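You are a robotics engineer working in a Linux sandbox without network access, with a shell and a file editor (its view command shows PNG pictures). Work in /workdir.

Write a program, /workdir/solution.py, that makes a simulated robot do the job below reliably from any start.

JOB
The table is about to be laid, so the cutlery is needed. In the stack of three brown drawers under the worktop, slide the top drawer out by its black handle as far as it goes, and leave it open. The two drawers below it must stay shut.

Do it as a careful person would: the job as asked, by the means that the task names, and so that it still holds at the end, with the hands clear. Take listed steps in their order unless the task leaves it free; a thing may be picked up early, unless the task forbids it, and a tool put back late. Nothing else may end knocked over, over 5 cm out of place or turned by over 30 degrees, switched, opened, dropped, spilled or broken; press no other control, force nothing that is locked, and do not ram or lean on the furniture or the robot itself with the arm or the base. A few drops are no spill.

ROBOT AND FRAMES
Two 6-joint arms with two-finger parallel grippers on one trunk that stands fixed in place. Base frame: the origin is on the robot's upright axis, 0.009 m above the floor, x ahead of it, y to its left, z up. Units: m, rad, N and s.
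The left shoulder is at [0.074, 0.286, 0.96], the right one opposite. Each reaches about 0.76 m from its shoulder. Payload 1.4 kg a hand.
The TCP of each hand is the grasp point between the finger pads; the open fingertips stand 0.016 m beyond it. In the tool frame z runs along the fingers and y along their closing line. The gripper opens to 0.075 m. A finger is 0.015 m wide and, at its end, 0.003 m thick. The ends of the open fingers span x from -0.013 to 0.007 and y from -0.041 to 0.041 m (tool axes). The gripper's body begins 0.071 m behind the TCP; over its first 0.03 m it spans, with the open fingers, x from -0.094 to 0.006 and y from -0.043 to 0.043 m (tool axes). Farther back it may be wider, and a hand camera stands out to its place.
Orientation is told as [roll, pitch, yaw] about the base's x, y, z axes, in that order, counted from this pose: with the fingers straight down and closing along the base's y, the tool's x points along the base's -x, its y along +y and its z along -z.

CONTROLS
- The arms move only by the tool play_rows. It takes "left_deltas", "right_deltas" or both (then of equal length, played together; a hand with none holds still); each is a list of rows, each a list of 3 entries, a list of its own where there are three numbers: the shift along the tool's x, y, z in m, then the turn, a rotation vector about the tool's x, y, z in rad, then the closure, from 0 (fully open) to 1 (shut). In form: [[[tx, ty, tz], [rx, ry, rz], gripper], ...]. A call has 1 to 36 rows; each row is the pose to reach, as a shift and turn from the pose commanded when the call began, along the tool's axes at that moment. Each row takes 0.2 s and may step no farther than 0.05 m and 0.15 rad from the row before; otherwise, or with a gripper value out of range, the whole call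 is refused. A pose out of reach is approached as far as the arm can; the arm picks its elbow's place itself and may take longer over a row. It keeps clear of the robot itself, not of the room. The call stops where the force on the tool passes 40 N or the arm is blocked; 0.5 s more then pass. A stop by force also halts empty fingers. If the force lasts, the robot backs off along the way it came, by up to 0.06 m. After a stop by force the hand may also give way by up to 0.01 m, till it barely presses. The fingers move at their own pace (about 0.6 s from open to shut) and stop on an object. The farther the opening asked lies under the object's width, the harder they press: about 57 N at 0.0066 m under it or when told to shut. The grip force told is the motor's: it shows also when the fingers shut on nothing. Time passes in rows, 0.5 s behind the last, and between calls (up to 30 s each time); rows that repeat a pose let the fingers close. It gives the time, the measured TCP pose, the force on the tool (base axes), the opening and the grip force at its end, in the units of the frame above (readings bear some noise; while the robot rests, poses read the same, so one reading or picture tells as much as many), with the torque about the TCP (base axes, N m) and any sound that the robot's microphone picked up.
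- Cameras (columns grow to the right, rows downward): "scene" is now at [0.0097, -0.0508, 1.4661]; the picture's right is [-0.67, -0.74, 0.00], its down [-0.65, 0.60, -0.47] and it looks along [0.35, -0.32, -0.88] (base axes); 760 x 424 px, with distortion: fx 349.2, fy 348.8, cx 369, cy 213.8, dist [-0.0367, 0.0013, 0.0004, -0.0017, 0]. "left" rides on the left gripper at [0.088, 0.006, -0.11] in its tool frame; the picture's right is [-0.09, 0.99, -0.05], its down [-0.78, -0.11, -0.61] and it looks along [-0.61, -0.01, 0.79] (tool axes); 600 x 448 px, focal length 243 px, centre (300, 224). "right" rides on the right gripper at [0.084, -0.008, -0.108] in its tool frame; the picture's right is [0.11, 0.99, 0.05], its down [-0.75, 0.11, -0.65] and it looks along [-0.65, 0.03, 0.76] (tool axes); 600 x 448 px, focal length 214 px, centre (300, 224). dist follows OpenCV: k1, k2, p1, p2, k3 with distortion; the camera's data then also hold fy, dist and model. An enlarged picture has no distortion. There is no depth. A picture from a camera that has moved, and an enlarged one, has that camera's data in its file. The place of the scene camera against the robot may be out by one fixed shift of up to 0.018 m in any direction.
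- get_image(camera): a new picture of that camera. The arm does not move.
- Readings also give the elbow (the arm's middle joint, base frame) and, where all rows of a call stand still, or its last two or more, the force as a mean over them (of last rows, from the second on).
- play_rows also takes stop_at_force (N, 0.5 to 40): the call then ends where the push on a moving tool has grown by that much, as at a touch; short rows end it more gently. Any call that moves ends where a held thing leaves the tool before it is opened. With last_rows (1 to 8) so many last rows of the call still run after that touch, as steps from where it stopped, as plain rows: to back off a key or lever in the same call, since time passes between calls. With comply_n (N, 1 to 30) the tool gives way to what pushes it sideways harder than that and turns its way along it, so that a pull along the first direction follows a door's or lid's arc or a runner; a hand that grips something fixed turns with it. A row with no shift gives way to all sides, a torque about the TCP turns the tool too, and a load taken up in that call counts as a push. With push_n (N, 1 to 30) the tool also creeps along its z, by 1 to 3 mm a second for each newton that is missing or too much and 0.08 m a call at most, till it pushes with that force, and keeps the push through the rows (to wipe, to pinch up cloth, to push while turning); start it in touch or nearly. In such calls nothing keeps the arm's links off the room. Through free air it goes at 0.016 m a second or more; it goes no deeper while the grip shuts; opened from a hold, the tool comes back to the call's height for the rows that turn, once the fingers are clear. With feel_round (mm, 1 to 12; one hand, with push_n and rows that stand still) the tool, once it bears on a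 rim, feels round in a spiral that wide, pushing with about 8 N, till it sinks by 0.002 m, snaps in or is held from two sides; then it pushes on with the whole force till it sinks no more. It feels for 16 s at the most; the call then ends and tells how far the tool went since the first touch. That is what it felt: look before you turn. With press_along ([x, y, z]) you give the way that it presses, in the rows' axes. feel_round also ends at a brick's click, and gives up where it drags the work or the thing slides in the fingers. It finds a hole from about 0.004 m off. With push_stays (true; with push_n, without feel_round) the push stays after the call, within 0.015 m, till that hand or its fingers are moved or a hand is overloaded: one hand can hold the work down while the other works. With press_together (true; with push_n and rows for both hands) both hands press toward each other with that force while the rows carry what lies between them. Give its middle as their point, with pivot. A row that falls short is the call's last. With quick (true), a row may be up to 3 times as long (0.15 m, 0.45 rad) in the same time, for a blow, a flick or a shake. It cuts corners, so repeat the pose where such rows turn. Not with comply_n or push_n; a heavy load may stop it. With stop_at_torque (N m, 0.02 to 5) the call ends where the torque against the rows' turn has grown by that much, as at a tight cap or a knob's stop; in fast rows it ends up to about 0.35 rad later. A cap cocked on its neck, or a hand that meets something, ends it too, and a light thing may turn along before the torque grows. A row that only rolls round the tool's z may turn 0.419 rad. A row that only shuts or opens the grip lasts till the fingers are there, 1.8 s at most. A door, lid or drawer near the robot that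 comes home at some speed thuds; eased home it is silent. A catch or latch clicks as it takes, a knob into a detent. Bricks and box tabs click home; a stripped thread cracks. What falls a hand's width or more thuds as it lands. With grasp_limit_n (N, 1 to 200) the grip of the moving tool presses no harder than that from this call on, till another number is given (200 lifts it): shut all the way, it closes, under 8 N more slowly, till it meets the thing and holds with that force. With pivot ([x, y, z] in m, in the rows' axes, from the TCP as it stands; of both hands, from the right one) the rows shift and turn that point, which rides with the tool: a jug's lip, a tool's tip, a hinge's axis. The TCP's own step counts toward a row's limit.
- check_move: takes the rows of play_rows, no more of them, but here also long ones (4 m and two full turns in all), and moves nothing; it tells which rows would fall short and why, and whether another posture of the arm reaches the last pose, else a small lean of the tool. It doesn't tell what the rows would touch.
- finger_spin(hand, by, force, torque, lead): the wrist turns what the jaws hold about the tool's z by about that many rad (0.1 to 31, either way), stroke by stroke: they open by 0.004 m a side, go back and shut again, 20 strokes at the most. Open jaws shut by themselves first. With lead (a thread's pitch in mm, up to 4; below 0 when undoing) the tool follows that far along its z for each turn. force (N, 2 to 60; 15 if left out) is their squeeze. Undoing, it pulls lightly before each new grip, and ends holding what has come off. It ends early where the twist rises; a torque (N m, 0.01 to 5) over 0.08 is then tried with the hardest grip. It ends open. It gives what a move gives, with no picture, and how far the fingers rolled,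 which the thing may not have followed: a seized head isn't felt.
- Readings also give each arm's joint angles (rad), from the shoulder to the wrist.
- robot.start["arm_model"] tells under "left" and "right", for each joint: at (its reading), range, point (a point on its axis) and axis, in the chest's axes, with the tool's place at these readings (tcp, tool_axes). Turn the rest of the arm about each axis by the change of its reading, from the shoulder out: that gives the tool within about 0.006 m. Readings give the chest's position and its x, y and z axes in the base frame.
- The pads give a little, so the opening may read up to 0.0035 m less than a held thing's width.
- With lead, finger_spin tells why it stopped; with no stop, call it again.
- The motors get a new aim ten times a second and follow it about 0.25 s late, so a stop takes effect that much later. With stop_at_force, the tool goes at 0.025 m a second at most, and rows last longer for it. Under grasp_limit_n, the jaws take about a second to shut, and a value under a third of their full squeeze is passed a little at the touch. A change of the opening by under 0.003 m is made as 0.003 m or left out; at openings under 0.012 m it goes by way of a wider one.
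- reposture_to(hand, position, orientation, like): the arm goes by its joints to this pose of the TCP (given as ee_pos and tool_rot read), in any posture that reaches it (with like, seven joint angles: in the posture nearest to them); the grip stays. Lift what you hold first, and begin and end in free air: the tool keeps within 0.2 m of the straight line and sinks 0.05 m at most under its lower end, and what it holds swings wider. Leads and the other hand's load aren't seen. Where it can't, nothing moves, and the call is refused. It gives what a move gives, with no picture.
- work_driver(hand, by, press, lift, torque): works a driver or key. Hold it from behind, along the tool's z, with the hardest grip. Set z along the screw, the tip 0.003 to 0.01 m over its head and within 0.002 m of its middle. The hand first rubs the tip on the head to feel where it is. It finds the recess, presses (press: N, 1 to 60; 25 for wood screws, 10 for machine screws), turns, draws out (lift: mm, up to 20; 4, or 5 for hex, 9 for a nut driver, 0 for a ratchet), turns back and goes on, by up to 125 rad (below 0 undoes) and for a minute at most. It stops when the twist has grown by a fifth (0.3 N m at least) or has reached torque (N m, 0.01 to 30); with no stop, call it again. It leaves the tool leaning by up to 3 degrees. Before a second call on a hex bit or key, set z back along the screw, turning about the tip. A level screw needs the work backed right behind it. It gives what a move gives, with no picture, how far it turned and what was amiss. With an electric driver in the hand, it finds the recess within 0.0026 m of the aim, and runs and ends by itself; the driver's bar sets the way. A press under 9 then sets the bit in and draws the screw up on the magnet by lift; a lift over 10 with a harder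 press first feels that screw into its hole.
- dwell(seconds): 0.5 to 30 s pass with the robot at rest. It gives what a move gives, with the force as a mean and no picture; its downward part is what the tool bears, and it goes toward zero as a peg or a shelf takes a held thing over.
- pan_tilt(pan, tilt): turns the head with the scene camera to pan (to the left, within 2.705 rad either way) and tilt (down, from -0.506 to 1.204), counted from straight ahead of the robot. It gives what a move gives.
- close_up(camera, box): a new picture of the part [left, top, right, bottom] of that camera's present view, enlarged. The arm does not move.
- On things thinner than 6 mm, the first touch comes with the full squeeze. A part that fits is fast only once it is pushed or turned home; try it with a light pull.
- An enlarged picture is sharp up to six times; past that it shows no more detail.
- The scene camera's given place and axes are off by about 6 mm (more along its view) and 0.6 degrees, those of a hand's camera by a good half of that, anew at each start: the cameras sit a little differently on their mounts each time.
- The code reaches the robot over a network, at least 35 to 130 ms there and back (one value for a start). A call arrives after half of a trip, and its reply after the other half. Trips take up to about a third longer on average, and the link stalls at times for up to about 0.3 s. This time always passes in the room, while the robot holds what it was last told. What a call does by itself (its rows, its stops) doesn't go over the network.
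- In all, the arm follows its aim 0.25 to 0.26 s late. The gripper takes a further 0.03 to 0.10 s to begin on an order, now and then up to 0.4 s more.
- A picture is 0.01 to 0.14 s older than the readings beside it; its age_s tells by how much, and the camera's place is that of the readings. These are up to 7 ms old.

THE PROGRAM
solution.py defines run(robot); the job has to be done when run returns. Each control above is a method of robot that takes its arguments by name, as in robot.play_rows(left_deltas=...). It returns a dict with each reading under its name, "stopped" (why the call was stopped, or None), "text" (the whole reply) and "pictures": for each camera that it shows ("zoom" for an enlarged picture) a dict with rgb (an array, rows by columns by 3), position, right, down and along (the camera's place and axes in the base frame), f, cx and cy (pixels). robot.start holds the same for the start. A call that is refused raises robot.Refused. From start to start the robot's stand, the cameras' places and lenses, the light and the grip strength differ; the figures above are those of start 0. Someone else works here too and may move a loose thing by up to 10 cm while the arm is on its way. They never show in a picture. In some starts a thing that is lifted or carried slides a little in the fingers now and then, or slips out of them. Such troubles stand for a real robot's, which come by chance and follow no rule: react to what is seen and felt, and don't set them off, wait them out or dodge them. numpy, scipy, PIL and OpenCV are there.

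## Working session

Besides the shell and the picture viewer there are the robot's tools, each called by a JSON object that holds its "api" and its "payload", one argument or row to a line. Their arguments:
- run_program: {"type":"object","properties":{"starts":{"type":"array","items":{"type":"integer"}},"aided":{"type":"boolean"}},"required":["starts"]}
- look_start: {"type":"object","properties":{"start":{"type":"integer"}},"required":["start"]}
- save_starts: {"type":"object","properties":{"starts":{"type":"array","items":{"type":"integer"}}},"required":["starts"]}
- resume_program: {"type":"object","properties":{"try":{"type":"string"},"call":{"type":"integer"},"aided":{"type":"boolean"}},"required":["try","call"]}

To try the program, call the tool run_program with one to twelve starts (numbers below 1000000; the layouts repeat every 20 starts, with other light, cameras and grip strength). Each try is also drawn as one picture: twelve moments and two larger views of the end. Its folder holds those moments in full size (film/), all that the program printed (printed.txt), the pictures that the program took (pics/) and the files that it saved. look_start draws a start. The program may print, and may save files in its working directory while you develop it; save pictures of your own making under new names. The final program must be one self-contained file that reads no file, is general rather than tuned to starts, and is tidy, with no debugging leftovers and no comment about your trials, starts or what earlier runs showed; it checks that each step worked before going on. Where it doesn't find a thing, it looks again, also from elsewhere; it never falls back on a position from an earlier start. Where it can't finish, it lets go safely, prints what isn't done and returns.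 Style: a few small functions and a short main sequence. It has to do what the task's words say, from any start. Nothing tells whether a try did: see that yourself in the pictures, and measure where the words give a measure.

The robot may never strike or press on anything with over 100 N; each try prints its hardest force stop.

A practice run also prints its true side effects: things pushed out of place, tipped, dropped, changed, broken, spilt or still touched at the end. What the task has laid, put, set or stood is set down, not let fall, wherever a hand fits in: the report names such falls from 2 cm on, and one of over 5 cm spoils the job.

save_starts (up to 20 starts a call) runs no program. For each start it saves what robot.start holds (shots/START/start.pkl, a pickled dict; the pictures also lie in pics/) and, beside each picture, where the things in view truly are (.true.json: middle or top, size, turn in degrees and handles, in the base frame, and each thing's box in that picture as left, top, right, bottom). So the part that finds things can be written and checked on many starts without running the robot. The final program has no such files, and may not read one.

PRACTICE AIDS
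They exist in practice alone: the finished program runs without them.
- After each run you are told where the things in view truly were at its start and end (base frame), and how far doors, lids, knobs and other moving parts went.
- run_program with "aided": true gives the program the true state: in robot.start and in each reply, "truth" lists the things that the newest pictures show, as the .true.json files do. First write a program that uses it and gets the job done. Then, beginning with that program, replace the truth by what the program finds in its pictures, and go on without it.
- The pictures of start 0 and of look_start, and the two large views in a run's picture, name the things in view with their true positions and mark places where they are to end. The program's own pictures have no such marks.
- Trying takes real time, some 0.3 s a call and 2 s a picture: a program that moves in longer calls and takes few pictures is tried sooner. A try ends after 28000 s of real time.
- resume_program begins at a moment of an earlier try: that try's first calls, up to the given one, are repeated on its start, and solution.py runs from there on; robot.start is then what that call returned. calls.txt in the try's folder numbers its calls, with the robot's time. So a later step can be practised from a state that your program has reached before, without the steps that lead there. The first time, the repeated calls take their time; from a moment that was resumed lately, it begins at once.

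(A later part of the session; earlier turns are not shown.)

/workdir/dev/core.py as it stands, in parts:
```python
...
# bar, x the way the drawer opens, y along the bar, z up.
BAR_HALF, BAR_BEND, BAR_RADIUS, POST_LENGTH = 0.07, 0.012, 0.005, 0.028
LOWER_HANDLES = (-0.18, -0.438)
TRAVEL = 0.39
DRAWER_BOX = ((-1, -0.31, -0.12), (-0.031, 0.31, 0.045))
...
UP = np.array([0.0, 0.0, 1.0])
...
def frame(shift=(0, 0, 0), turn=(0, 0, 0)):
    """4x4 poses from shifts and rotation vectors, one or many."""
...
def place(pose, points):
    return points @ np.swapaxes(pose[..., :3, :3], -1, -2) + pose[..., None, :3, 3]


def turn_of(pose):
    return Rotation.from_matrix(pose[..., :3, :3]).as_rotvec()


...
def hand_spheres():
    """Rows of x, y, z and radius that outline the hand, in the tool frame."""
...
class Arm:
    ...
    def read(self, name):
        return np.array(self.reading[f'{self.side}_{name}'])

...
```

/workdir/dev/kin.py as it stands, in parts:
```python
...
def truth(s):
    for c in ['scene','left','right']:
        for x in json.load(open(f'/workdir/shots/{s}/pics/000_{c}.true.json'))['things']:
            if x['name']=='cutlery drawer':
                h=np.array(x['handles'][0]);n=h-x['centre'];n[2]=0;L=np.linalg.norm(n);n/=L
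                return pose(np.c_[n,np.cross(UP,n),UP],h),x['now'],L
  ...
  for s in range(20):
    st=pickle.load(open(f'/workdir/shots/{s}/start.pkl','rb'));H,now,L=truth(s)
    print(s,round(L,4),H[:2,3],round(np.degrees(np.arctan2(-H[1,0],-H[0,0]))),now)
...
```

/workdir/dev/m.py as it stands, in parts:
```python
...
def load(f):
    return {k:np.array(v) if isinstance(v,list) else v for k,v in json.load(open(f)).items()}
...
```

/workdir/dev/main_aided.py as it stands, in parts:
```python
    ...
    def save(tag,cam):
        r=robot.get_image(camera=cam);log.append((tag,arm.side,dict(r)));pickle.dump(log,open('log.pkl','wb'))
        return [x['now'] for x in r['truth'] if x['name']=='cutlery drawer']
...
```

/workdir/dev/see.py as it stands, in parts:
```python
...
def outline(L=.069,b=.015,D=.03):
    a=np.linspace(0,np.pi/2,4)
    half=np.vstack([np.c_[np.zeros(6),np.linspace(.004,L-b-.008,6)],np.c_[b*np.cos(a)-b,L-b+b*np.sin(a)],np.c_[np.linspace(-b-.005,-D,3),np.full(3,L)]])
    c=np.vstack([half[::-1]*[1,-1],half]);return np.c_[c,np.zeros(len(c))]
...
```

View /workdir/runs/005_start16/film.png

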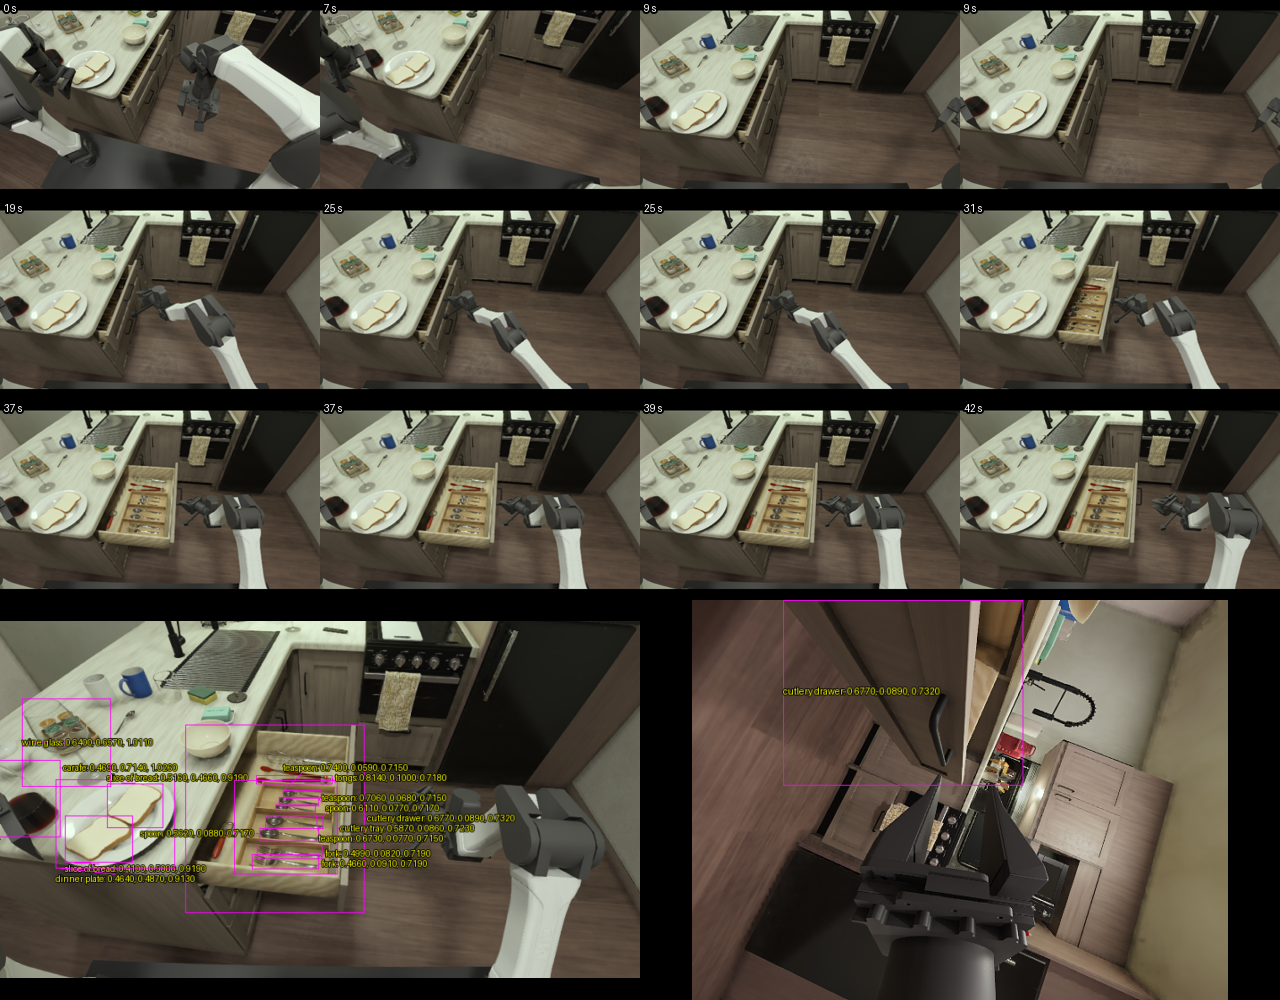

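```bash
cd /workdir; cat > dev/sheet.py <<'EOF'
import sys,pickle,numpy as np,cv2
from PIL import Image
rows=[]
for d in sys.argv[1:]:
    L=pickle.load(open(d+'/log.pkl','rb'))
    rows.append(np.hstack([cv2.resize(r['pictures'][side]['rgb'],(450,336),interpolation=cv2.INTER_AREA) for tag,side,r in L if side in r['pictures'] and tag!='end']))
Image.fromarray(np.vstack(rows)).save('pics/z.png')
EOF
python3 dev/sheet.py runs/005_start16 runs/005_start8 runs/005_start4
```

```text
(no output)
```

View /workdir/pics/z.png

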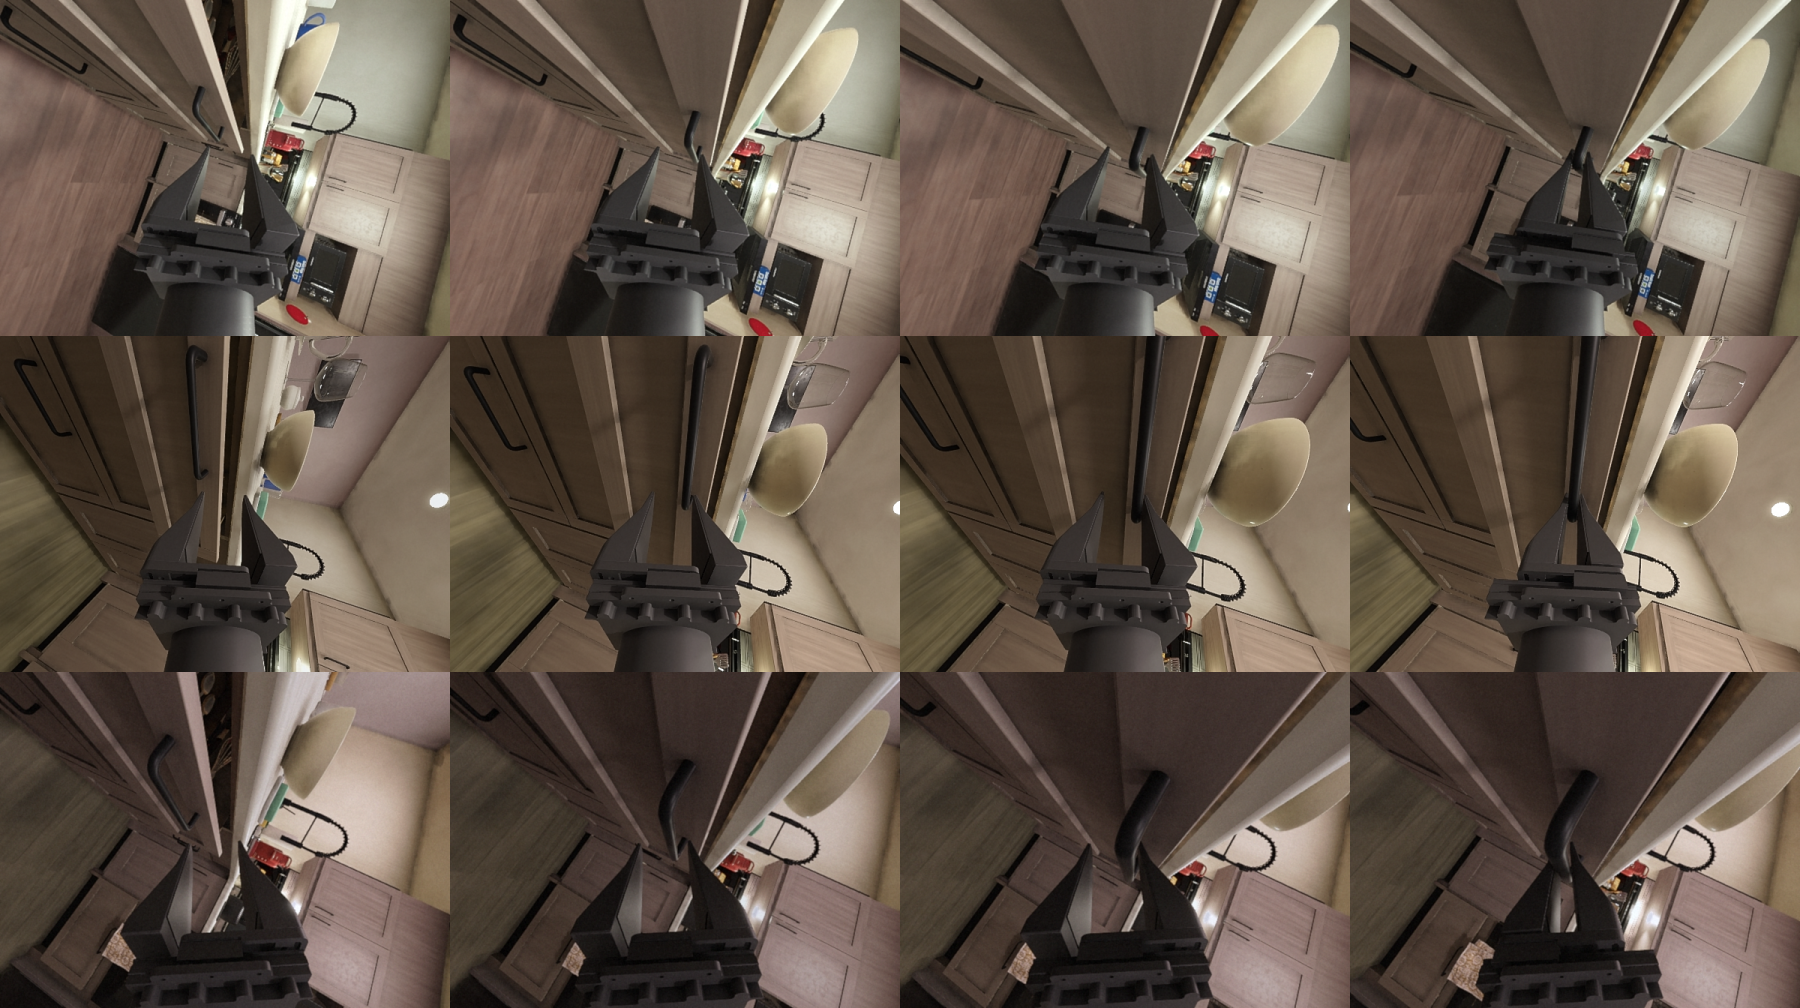

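```bash
cd /workdir; cat > dev/vision.py <<'EOF'


# ---------------------------------------------------------------- seeing

class View:
    """A picture, reduced to a tone that is low on black and high on wood."""

    def __init__(self, picture, tool=None):
        self.tool = np.eye(4) if tool is None else tool
        self.position = np.array(picture['position'])
        lens = np.array([[picture['f'], 0, picture['cx']],
                         [0, picture.get('fy', picture['f']), picture['cy']], [0, 0, 1]])
        self.matrix = lens @ np.array([picture['right'], picture['down'], picture['along']])
        rgb = np.float32(picture['rgb'])
        if 'dist' in picture:
            rgb = cv2.undistort(rgb, lens, np.array(picture['dist'], float))
        logs = np.log(cv2.GaussianBlur(rgb, (0, 0), max(0.7, picture['f'] / 1000)) + 8)
        self.tone = logs @ np.float32([1.2, 0.3, -0.5])
        if tool is not None:
            for finger in np.split(hand_spheres()[:-2, :3], 2):
                hull = cv2.convexHull(np.int32(self.pixels(place(tool, finger))))
                cv2.fillConvexPoly(self.tone, hull, np.nan)

    def pixels(self, points):
        seen = (points - self.position) @ self.matrix.T
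        return seen[..., :2] / np.maximum(seen[..., 2:], 0.01)

    def tone_at(self, points):
        """Not a number outside the picture and behind the fingers."""
        column, row = np.moveaxis(self.pixels(points), -1, 0)
        return ndimage.map_coordinates(self.tone, [row, column], order=1, cval=np.nan)

    def rod_match(self, line):
        """How much (-1 to 1) each centre line looks like a dark rod as thick as the handle."""
        side = np.cross(np.gradient(line, axis=-2), line - self.position)
        side *= BAR_RADIUS / np.linalg.norm(side, axis=-1, keepdims=True)
        edges = [contrast(self.tone_at(line + 1.35 * way * side), self.tone_at(line + 0.65 * way * side))
                 for way in (-1, 1)]
        return (np.mean(edges, 0) + np.min(edges, 0)).mean(-1) / 2

    def handle_match(self, handles):
        """A handle is a bent rod that, unlike a dark joint, does not run on past its ends."""
        beyond = np.linspace([0, BAR_HALF + 0.025, 0], [0, BAR_HALF + 0.07, 0], 4)
        runs_on = [self.rod_match(place(handles, end * beyond)) for end in (-1, 1)]
        return self.rod_match(place(handles, handle_line())) - 0.4 * np.maximum(runs_on, 0).mean(0)


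def contrast(light, dark):
    return np.nan_to_num(np.tanh((light - dark) / 0.35))


def handle_line():
    """Points along the handle's centre line, from the foot of one post to the other."""
    angle, straight = np.linspace(0, np.pi / 2, 5), BAR_HALF - BAR_BEND
    half = np.vstack([np.linspace([0, 0.004, 0], [0, straight - 0.006, 0], 7),
                      BAR_BEND * np.c_[np.cos(angle) - 1, np.sin(angle), 0 * angle] + [0, straight, 0],
                      np.linspace([-BAR_BEND - 0.005, BAR_HALF, 0], [-POST_LENGTH, BAR_HALF, 0], 4)])
    return np.vstack([half[::-1] * [1, -1, 1], half])


def fit_handle(views, guess, shift_range, yaw_range=0.0, tilt_range=0.0):
    """The handle's pose near the guess, the hand's tilt from its readings, and the match."""
    ranges = np.r_[np.broadcast_to(shift_range, 3), 0, 0, yaw_range, [tilt_range] * 3]

    def poses(trials):
        values = trials * ranges
        return guess @ frame(values[..., :3], values[..., 3:6]), frame(turn=values[..., 6:])

    def match(trials):
        handles, tilts = poses(trials)
        return np.mean([view.handle_match(view.tool @ np.linalg.inv(view.tool @ tilts) @ handles)
                        for view in views], axis=0)

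    random = np.random.default_rng(0)
    trials = random.uniform(-1, 1, (20000, 9))
    for spread in np.geomspace(0.15, 0.005, 25):
        best = trials[np.argsort(0.03 * (trials ** 2).sum(1) - match(trials))[:60]]
        parent, ahead, behind = best[random.integers(60, size=(3, 900))]
        trials = np.vstack([best, parent + spread * random.normal(size=parent.shape)
                            + random.uniform(0, 0.8, (900, 1)) ** 2 * (ahead - behind)])
    return *poses(best[0]), float(match(best[0]))


def handle_map(tone, cell):
    """Match with a handle at each cell of a plan view whose first axis is the drawer's."""
    def rod(axis, length):
        sides = [contrast(np.roll(tone, way * round(0.01 / cell), axis), tone) for way in (-1, 1)]
        return ndimage.uniform_filter1d(np.min(sides, 0), round(length / cell) | 1, 1 - axis)

    def at_ends(plane, x, y):
        return np.array([np.roll(plane, (-round(x / cell), end * round(y / cell)), (0, 1)) for end in (-1, 1)])

    posts = at_ends(ndimage.maximum_filter1d(rod(1, 0.015), 3, 1), -0.017, BAR_HALF)
    runs_on = np.maximum(at_ends(rod(0, 0.04), 0, BAR_HALF + 0.035), 0)
    return 0.6 * rod(0, 0.12) + 0.4 * posts.mean(0) - 0.5 * runs_on.mean(0)


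def search_stack(view, cell=0.0035):
    """Best (match, top handle, opening) for three handles in a column under a light worktop."""
    steps = np.arange(-0.65, 0.65, cell)
    grid = np.stack(np.meshgrid(steps, steps, [0], indexing='ij'), -1)[:, :, 0]
    found = []
    for yaw in np.radians(np.arange(60, 301, 3)):
        plane = frame([0.6, 0, HANDLE_HEIGHT], [0, 0, yaw])
        points = place(plane, grid)
        top, middle, bottom = (handle_map(view.tone_at(points + drop * UP), cell) for drop in (0, *LOWER_HANDLES))
        level = view.tone_at(points + 0.06 * UP)
        edge = contrast(np.roll(level, round(0.045 / cell), 0) - 0.4, np.roll(level, -round(0.02 / cell), 0))
        cabinet = (0.6 * ndimage.uniform_filter(edge, (3, round(0.55 / cell)))
                   + 0.4 * ndimage.maximum_filter(middle, 3) + 0.6 * ndimage.maximum_filter(bottom, 5))
        for index in np.argsort(top, axis=None)[-30:]:
            row, column = np.unravel_index(index, top.shape)
            behind = cabinet[row::-1, column][:round(TRAVEL / cell) + 5]
            found.append((top[row, column] + behind.max(), plane @ frame(grid[row, column]), cell * behind.argmax()))
    return max(found, key=lambda entry: entry[0])
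EOF
sed -i 's/^TRAVEL = 0.39/TRAVEL = 0.39\nHANDLE_HEIGHT = 0.83/' dev/core.py
cat > dev/tsearch.py <<'EOF'
import os;os.environ['OMP_NUM_THREADS']=os.environ['OPENBLAS_NUM_THREADS']='1'
exec(open('/workdir/dev/core.py').read()+open('/workdir/dev/vision.py').read().replace("return max(found, key=lambda entry: entry[0])","return sorted(found,key=lambda e:-e[0])"))
from kin import truth
import pickle,time,multiprocessing as mp
def one(s):
    st=pickle.load(open(f'/workdir/shots/{s}/start.pkl','rb'));H,now,L=truth(s)
    t=time.time();F=search_stack(View(st['pictures']['scene']));sc,h,d=F[0]
    e=np.linalg.inv(H)@h
    other=next(f[0] for f in F if np.linalg.norm((f[1]-h)[:3,3])>.04)
    return '%2d sc %.2f next %.2f err %s yaw %.1f open %.0f %.1fs'%(s,sc,other,(e[:2,3]*1000).round(),np.degrees(turn_of(e)[2]),1000*(d-now),time.time()-t)
for l in mp.Pool(2).map(one,range(40)):print(l)
EOF
python3 dev/tsearch.py
```

```text
 0 sc 1.58 next 0.94 err [-18.   8.] yaw 0.2 open -3 4.6s
 1 sc 1.93 next 1.15 err [22.  2.] yaw -0.1 open 7 4.8s
 2 sc 1.81 next 1.13 err [ 5. 17.] yaw 0.5 open 1 4.8s
 3 sc 1.70 next 1.14 err [13. -7.] yaw 0.6 open -1 4.7s
 4 sc 1.91 next 1.49 err [ 2. -1.] yaw 2.2 open 5 4.6s
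 5 sc 1.71 next 1.13 err [-6. -6.] yaw -1.0 open 9 5.1s
 6 sc 2.26 next 1.18 err [-8. 22.] yaw 0.5 open 7 5.0s
 7 sc 1.11 next 0.98 err [-67. 265.] yaw 6.3 open -2 5.1s
 8 sc 0.89 next 0.84 err [-54. 647.] yaw 6.4 open -41 5.1s
 9 sc 1.57 next 1.15 err [-11.  -0.] yaw 1.0 open 4 5.0s
10 sc 2.17 next 1.10 err [-2.  1.] yaw -1.0 open 0 4.9s
11 sc 1.87 next 1.24 err [-8.  8.] yaw 0.4 open -1 4.9s
12 sc 1.13 next 1.10 err [ 20. 315.] yaw 7.8 open 28 4.7s
13 sc 1.68 next 0.86 err [-6. 10.] yaw -0.7 open 11 4.8s
14 sc 0.88 next 0.86 err [208. 636.] yaw 7.7 open 402 4.8s
15 sc 0.94 next 0.91 err [ -6. 399.] yaw 2.1 open 88 4.8s
16 sc 1.98 next 0.96 err [-16.   4.] yaw -0.5 open 7 5.1s
17 sc 1.17 next 1.16 err [-2. 22.] yaw -0.0 open 25 4.9s
18 sc 1.90 next 1.06 err [10.  7.] yaw 0.2 open 6 5.0s
19 sc 2.10 next 1.02 err [-8.  3.] yaw -0.0 open -4 5.1s
20 sc 1.67 next 1.29 err [6. 5.] yaw 0.2 open 11 4.7s
21 sc 1.09 next 1.06 err [249. 255.] yaw 2.9 open 322 4.9s
22 sc 1.99 next 1.20 err [-13. -14.] yaw 0.5 open 4 4.6s
23 sc 1.78 next 1.18 err [-6.  2.] yaw -2.4 open 3 4.6s
24 sc 1.66 next 1.22 err [  5. -12.] yaw 2.2 open 2 4.8s
25 sc 1.90 next 1.15 err [-16.   9.] yaw -1.0 open 5 5.0s
26 sc 2.29 next 1.16 err [ -7. -10.] yaw 0.5 open 7 5.1s
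27 sc 1.98 next 1.13 err [-22.  -3.] yaw 0.3 open 9 5.1s
28 sc 1.82 next 1.13 err [7. 3.] yaw 0.4 open -6 5.1s
29 sc 1.64 next 1.20 err [ 1. -6.] yaw -2.0 open 8 5.2s
30 sc 2.19 next 1.11 err [-18.  16.] yaw 2.3 open 4 4.7s
31 sc 1.17 next 1.04 err [203. 409.] yaw 0.4 open 247 4.8s
32 sc 2.35 next 1.19 err [13. -4.] yaw 1.8 open 4 5.0s
33 sc 1.33 next 0.95 err [-3. -4.] yaw -0.7 open 4 4.9s
34 sc 1.67 next 1.14 err [ 3. -5.] yaw -1.3 open 4 5.0s
35 sc 1.00 next 0.90 err [220. 247.] yaw -3.9 open 214 5.3s
36 sc 2.04 next 1.07 err [-3. 12.] yaw 2.5 open 10 4.8s
37 sc 1.66 next 1.08 err [-5. -3.] yaw -0.0 open 11 5.0s
38 sc 1.92 next 1.04 err [-14.   3.] yaw -0.1 open 6 4.9s
39 sc 2.07 next 1.28 err [-1. 16.] yaw -3.0 open -0 5.0s
```

```bash
cd /workdir; cat > dev/tfit.py <<'EOF'
exec(open('/workdir/dev/core.py').read()+open('/workdir/dev/vision.py').read())
import pickle,time,sys
from PIL import Image
np.set_printoptions(suppress=True,linewidth=200)
def toolpose(r,side): return frame(r[side+'_ee_pos'],Rotation.from_euler('xyz',r[side+'_tool_rot']).as_rotvec())@np.diag([-1,1,-1,1])
rows=[]
for d in sys.argv[1:]:
    L=pickle.load(open(d+'/log.pkl','rb'))
    x=[x for x in L[0][2]['truth'] if x['name']=='cutlery drawer'][0]
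    h=np.array(x['handles'][0]);n=h-x['centre'];H=frame(h,[0,0,np.arctan2(n[1],n[0])]);now=x['now']
    V={tag:(View(r['pictures'][side],toolpose(r,side)),r['pictures'][side]['rgb']) for tag,side,r in L if side in r['pictures']}
    for tags in(['look'],['pre'],['look','at'],['look','pre']):
        t=time.time();h,tilt,m=fit_handle([V[k][0] for k in tags],H@frame([.01,-.01,.01]),.035,0,.1)
        print(d,tags,((np.linalg.inv(H)@h)[:3,3]*1000).round(1),np.degrees(turn_of(tilt)).round(1),round(m,2),'%.1fs'%(time.time()-t))
    row=[]
    for k in tags:
        v,im=V[k];im=cv2.resize((255*(im/255.)**.7).astype(np.uint8),None,fx=2,fy=2,interpolation=cv2.INTER_CUBIC)
        T=v.tool@np.linalg.inv(v.tool@tilt)@h
        def draw(P,c):
            for u in v.pixels(place(T,P)): cv2.circle(im,tuple(np.int32(np.clip(u,-999,2999)*2+.5)),1,c,-1)
        draw(handle_line(),(0,255,0))
        draw(np.array([[-.037,s*.07,0] for s in(1,-1)]),(255,0,0))
        for n_,z_,c in[(-.031,.045,(255,0,0)),(-.031,-.12,(255,0,0)),(-.015-now,.045,(0,0,255)),(-.015-now,.08,(0,0,255))]:
            draw(np.linspace([n_,-.31,z_],[n_,.31,z_],50),c)
        draw(handle_line()+[-now,0,-.18],(0,255,0))
        row.append(im[:600,:900])
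    rows.append(np.hstack(row))
Image.fromarray(np.vstack(rows)).save('pics/z.png')
EOF
python3 dev/tfit.py runs/005_start16 runs/005_start8 runs/005_start4
```

```text
Traceback (most recent call last):
  File "/workdir/dev/tfit.py", line 11, in <module>
    V={tag:(View(r['pictures'][side],toolpose(r,side)),r['pictures'][side]['rgb']) for tag,side,r in L if side in r['pictures']}
                                     ~~~~~~~~^^^^^^^^
  File "/workdir/dev/tfit.py", line 5, in toolpose
    def toolpose(r,side): return frame(r[side+'_ee_pos'],Rotation.from_euler('xyz',r[side+'_tool_rot']).as_rotvec())@np.diag([-1,1,-1,1])
                                       ~^^^^^^^^^^^^^^^^
KeyError: 'right_ee_pos'
```

View /workdir/pics/z.png

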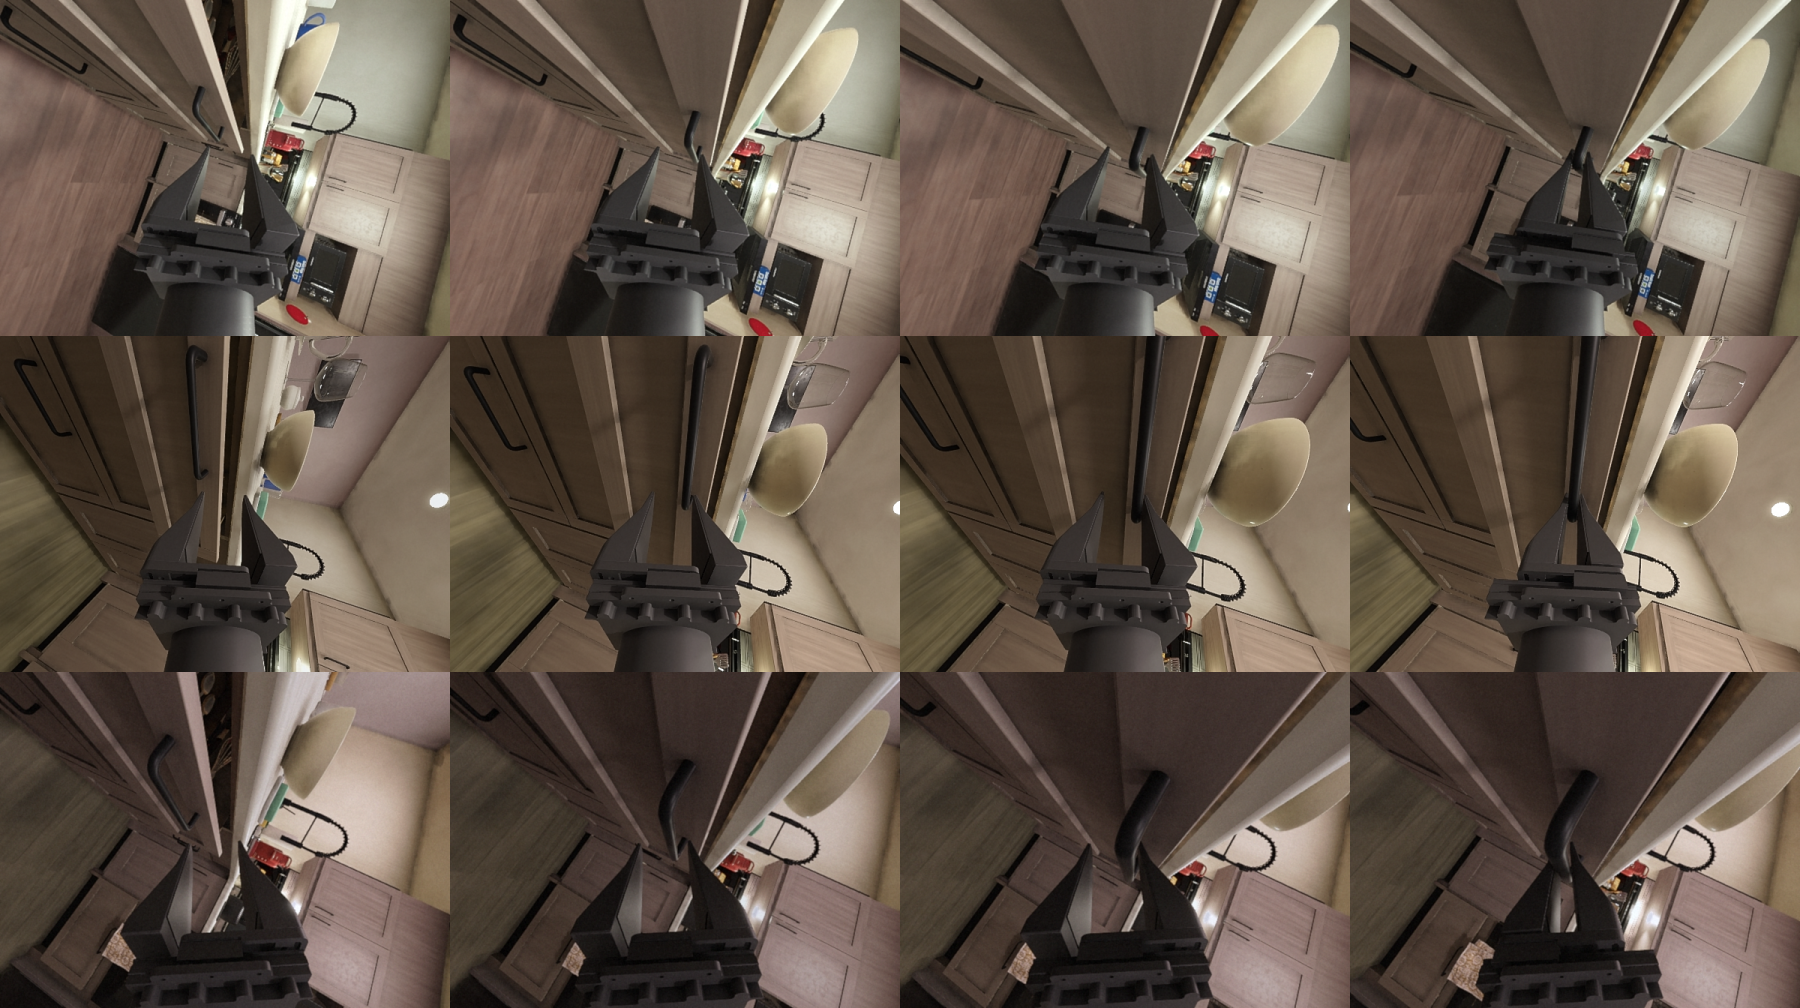

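```bash
cd /workdir; python3 - <<'EOF'
s=open('dev/tfit.py').read()
s=s.replace("rows=[]\n","def cam(p): return frame(p['position'],turn_of(np.c_[p['right'],p['down'],p['along']]))\nrows=[]\n")
s=s.replace("    V={","    st=pickle.load(open('shots/%s/start.pkl'%d.split('start')[1],'rb'))\n    V={").replace("toolpose(r,side)),r[","cam(r['pictures'][side])@np.linalg.inv(cam(st['pictures'][side]))@toolpose(st,side)),r[")
open('dev/tfit.py','w').write(s)
EOF
python3 dev/tfit.py runs/005_start16 runs/005_start8 runs/005_start4
```

```text
runs/005_start16 ['look'] [ 17.8 -19.3  16.5] [ 1.3 -4.3  0.9] 0.58 0.7s
runs/005_start16 ['pre'] [-40.8 -60.7  35.9] [1.3 2.6 3.1] 0.89 0.6s
runs/005_start16 ['look', 'at'] [-8.  15.2  1.5] [-0.6 -1.4 -2. ] 0.46 1.1s
runs/005_start16 ['look', 'pre'] [-3.8  5.6  1.9] [ 1.6 -1.   3.4] 0.54 1.2s
runs/005_start8 ['look'] [ 1.7 -6.3  8.1] [5.  1.2 1.3] 0.59 0.6s
runs/005_start8 ['pre'] [-10.6 -13.7  44.4] [1.9 1.3 2.2] 0.99 0.6s
runs/005_start8 ['look', 'at'] [-32.1  -2.6   9.2] [-2.9  2.5  2.3] 0.63 1.2s
runs/005_start8 ['look', 'pre'] [-27.6  -7.5  13.1] [-3.8 -0.9  2.8] 0.64 1.1s
runs/005_start4 ['look'] [20.2  5.6  8.3] [ 3.9  0.4 -1.5] 0.69 0.6s
runs/005_start4 ['pre'] [-17.7 -29.3  41.8] [1.1 2.5 1. ] 0.97 0.6s
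runs/005_start4 ['look', 'at'] [6.5 9.1 7.8] [1.  1.8 1.4] 0.59 1.2s
runs/005_start4 ['look', 'pre'] [7.8 9.  7.3] [1.5 1.6 0.7] 0.58 1.2s
```

View /workdir/pics/z.png

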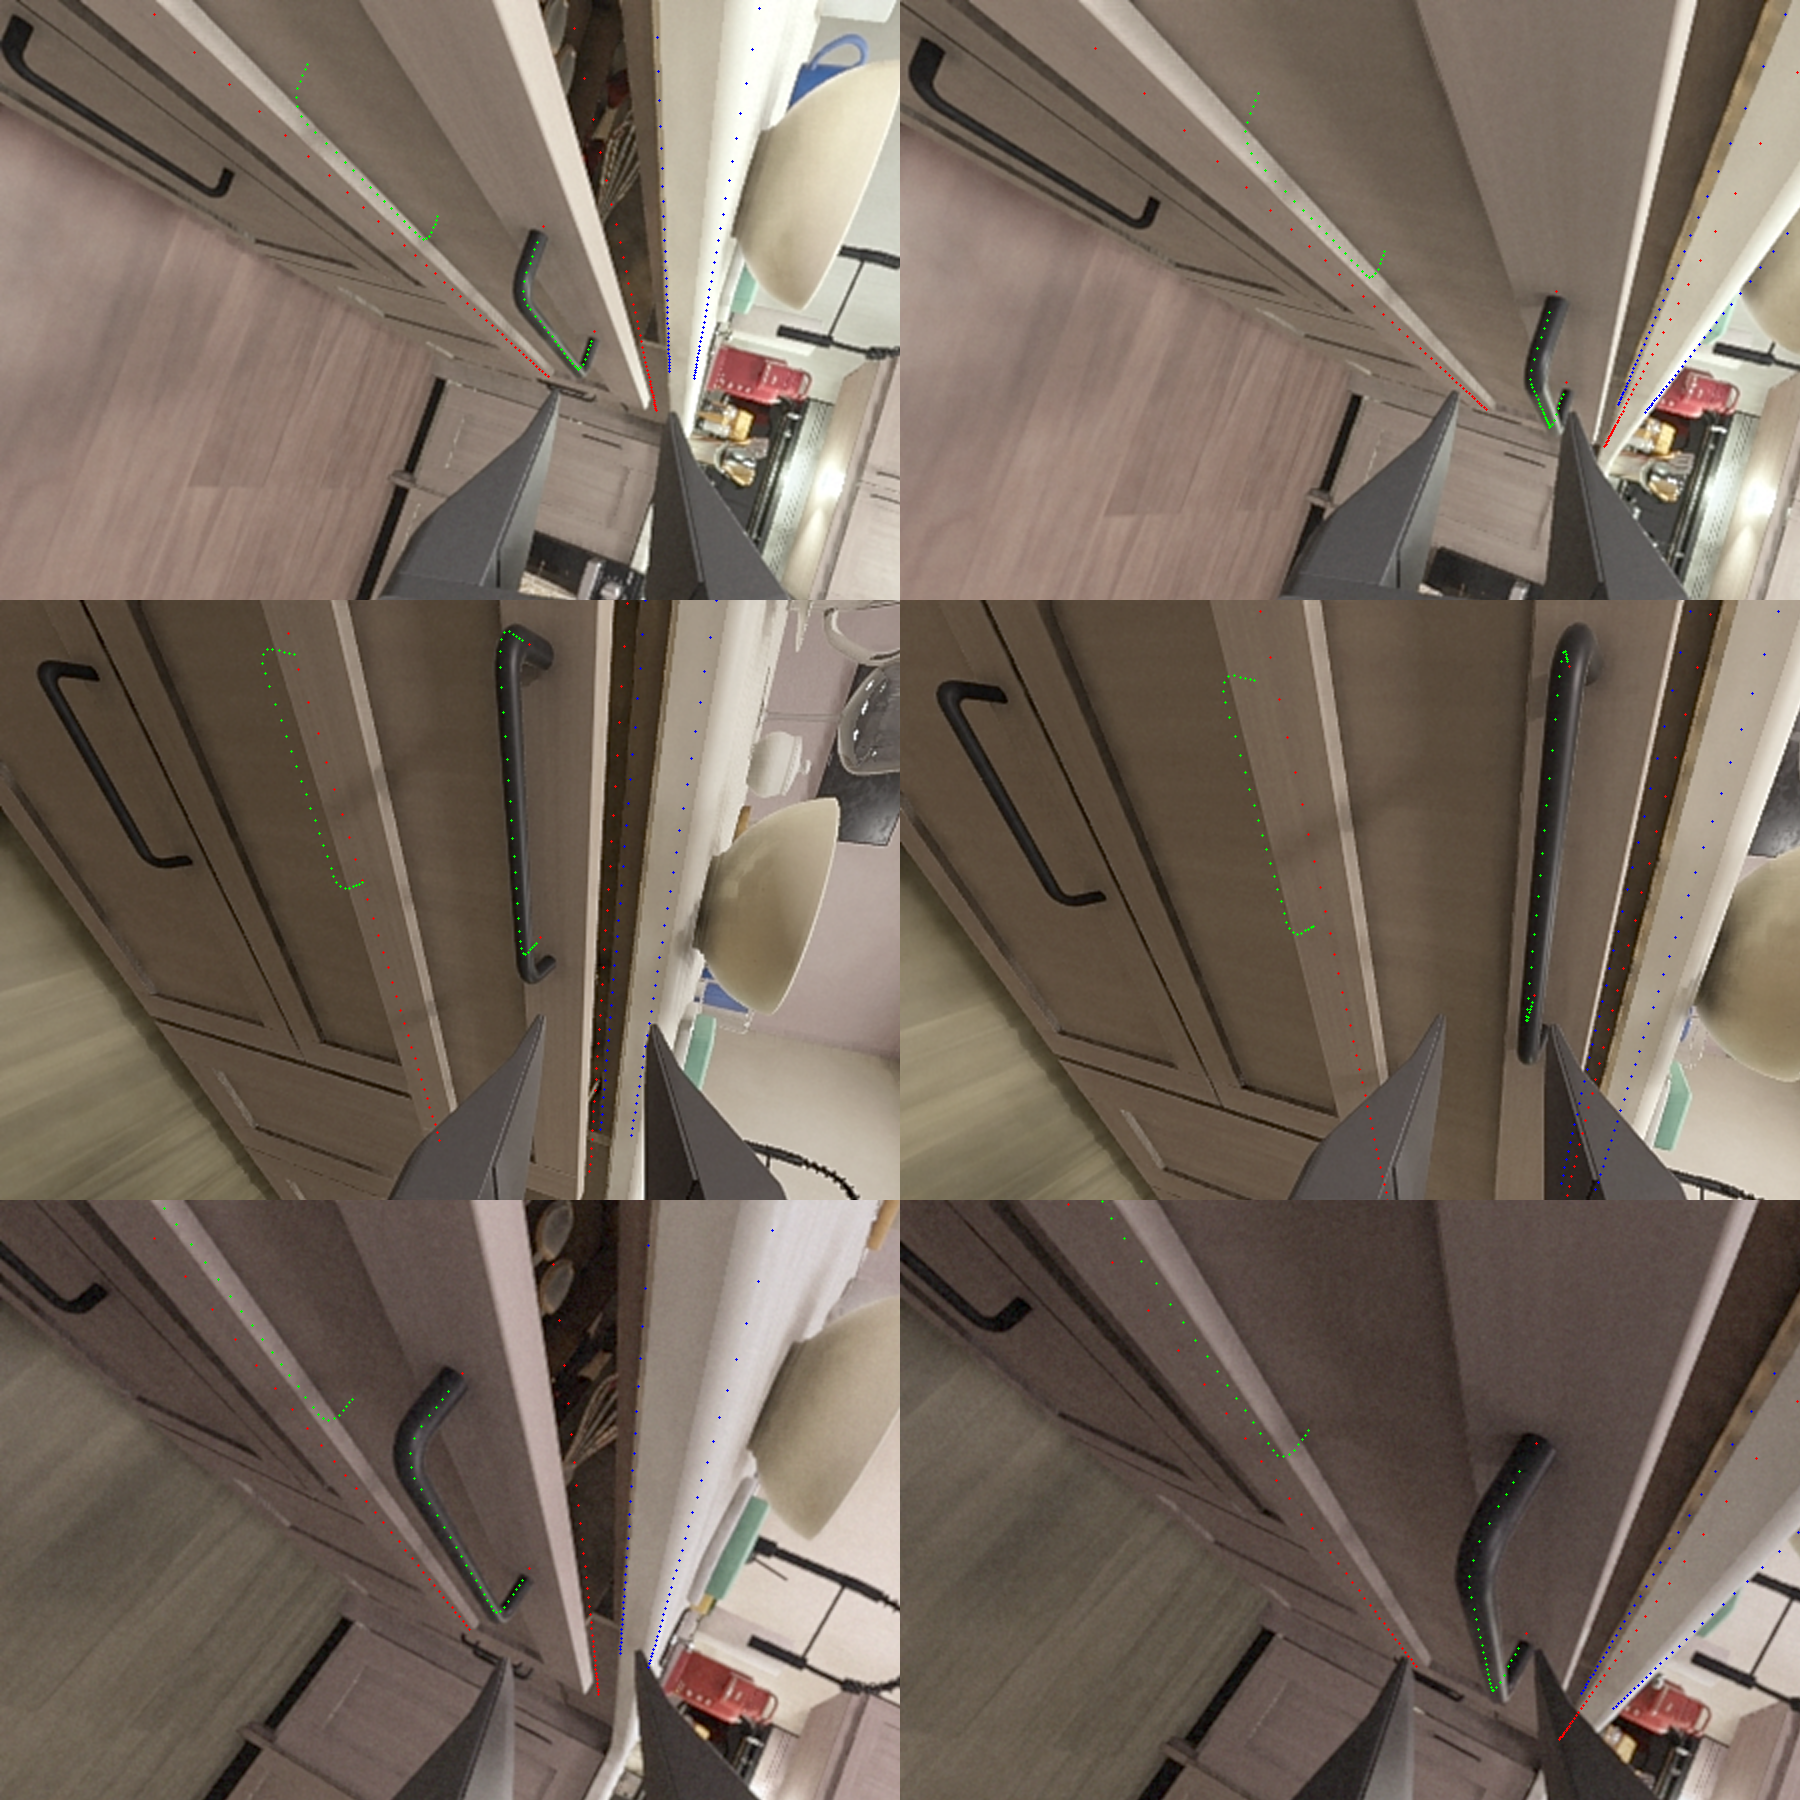

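```bash
cd /workdir; python3 - <<'EOF'
s=open('dev/vision.py').read()
a=s.index("    def rod_match");b=s.index("def handle_map")
s=s[:a]+'''    def outline(self, handle):
        """Centre-line points and their offsets to the handle's outline as seen from here."""
        line, eye = handle_line(), place(np.linalg.inv(handle), self.position[None])[0]
        across = unit(np.cross(line - eye, UP))
        angles = np.linspace(0, 2 * np.pi, 24, endpoint=False)[:, None, None]
        offsets = BAR_RADIUS * (np.cos(angles) * across + np.sin(angles) * np.cross(unit(line - eye), across))
        centres, offsets = np.tile(line, (len(angles), 1)), offsets.reshape(-1, 3)
        rays = unit(centres + 1.9 * offsets - eye)
        free = np.linalg.norm(np.cross(rays[:, None], line - eye), axis=-1).min(1) > 1.85 * BAR_RADIUS
        cells = np.round(rays[free] * np.linalg.norm(eye) / 0.006)
        spaced = np.unique(cells, axis=0, return_index=True)[1]
        return centres[free][spaced], offsets[free][spaced]

    def match(self, handles, outline):
        """How well (-1 to 1) a dark handle in each of these poses stands out from what is behind it."""
        centres, offsets = outline
        core, inner, outer, behind = (self.tone_at(place(handles, centres + part * offsets))
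                                      for part in (0.2, 0.7, 1.3, 1.9))
        weights = np.where(np.abs(centres[:, 1]) > BAR_HALF - BAR_BEND, 2, 1)
        return np.average(contrast(outer, inner) + contrast(behind, core), -1, weights) / 2


def contrast(light, dark):
    return np.nan_to_num(np.tanh((light - dark) / 0.3))


def unit(vectors):
    return vectors / np.linalg.norm(vectors, axis=-1, keepdims=True)


def handle_line():
    """Points along the handle's centre line: bar, bends and posts."""
    angle, straight = np.linspace(0, np.pi / 2, 10), BAR_HALF - BAR_BEND
    half = np.vstack([np.linspace([0, 0, 0], [0, straight, 0], 25),
                      BAR_BEND * np.c_[np.cos(angle) - 1, np.sin(angle), 0 * angle] + [0, straight, 0],
                      np.linspace([-BAR_BEND, BAR_HALF, 0], [-POST_LENGTH, BAR_HALF, 0], 10)])
    return np.vstack([half * [1, -1, 1], half])


def fit_handle(views, guess, shift_range, yaw_range=0.0, tilt_range=0.0):
    """The handle's pose near the guess and its match; the hand may be tilted from its readings."""
    ranges = np.r_[np.broadcast_to(shift_range, 3), 0, 0, yaw_range, [tilt_range] * 3]
    random = np.random.default_rng(0)
    trials, handle = random.uniform(-1, 1, (20000, 9)), guess
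    for spread in np.geomspace(0.15, 0.005, 30):
        shifts, turns, tilts = np.split(trials * ranges, 3, axis=1)
        handles, untilt = guess @ frame(shifts, turns), frame(turn=-tilts)
        matches = np.mean([view.match(view.tool @ untilt @ np.linalg.inv(view.tool) @ handles,
                                      view.outline(handle)) for view in views], axis=0)
        best = np.argsort(0.02 * (trials ** 2).sum(1) - matches)[:60]
        handle, match = handles[best[0]], matches[best[0]]
        fit_handle.tilt = tilts[best[0]]  # DEV
        parent, ahead, behind = trials[random.choice(best, (3, 900))]
        trials = np.vstack([trials[best], parent + spread * random.normal(size=parent.shape)
                            + random.uniform(0, 1, (900, 1)) ** 2 * (ahead - behind)])
    return handle, match


'''+s[b:]
open('dev/vision.py','w').write(s)
s=open('dev/tfit.py').read()
s=s.replace("h,tilt,m=fit_handle([V[k][0] for k in tags],H@frame([.01,-.01,.01]),.035,0,.1)","h,m=fit_handle([V[k][0] for k in tags],H@frame([.01,-.01,.01]),.035,0,.1);tilt=frame(turn=fit_handle.tilt)")
s=s.replace("draw(handle_line(),(0,255,0))","draw(sum(v.outline(h)),(0,255,0))").replace("-.18]","-.438]").replace("(-.031,.045,","(-.035,.033,").replace("(-.031,-.12,","(-.035,-.14,").replace("-.015-now","-.02-now").replace("im[:600,:900]","im[:500,100:800]")
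open('dev/tfit.py','w').write(s)
EOF
sed -i 's/0.07, 0.012, 0.005, 0.028/0.07, 0.012, 0.005, 0.031/' dev/core.py
python3 dev/tfit.py runs/005_start16 runs/005_start8 runs/005_start4
```

```text
runs/005_start16 ['look'] [-3.9  6.4 -2.6] [ 2.8 -0.3  2.6] 0.86 1.1s
runs/005_start16 ['pre'] [-11.1  15.8  -1.7] [3.  0.7 2.1] 0.87 0.7s
runs/005_start16 ['look', 'at'] [-3.2  4.2  3.6] [ 1.2 -0.4  2.7] 0.84 1.7s
runs/005_start16 ['look', 'pre'] [-4.6  4.7  3.1] [ 1.  -0.2  3.4] 0.86 1.8s
runs/005_start8 ['look'] [-4.8 -5.5 13.6] [1.5 0.5 2.2] 0.94 1.1s
runs/005_start8 ['pre'] [-23.9   5.4  15.4] [-5.5  1.4  2.5] 0.96 1.0s
runs/005_start8 ['look', 'at'] [-11.   -3.1  11.2] [ 1.4 -0.2  2.7] 0.82 2.1s
runs/005_start8 ['look', 'pre'] [-4.9 -5.9 10.6] [3.  0.7 2.5] 0.9 2.0s
runs/005_start4 ['look'] [9.3 6.1 8.6] [1.2 2.2 0. ] 0.86 1.2s
runs/005_start4 ['pre'] [ 2.1 10.1  5.5] [ 1.   5.1 -0.4] 0.94 0.9s
runs/005_start4 ['look', 'at'] [7.4 7.5 7.9] [0.7 2.4 0.5] 0.9 2.1s
runs/005_start4 ['look', 'pre'] [6.8 6.8 8.4] [0.5 2.6 1.4] 0.89 2.0s
```

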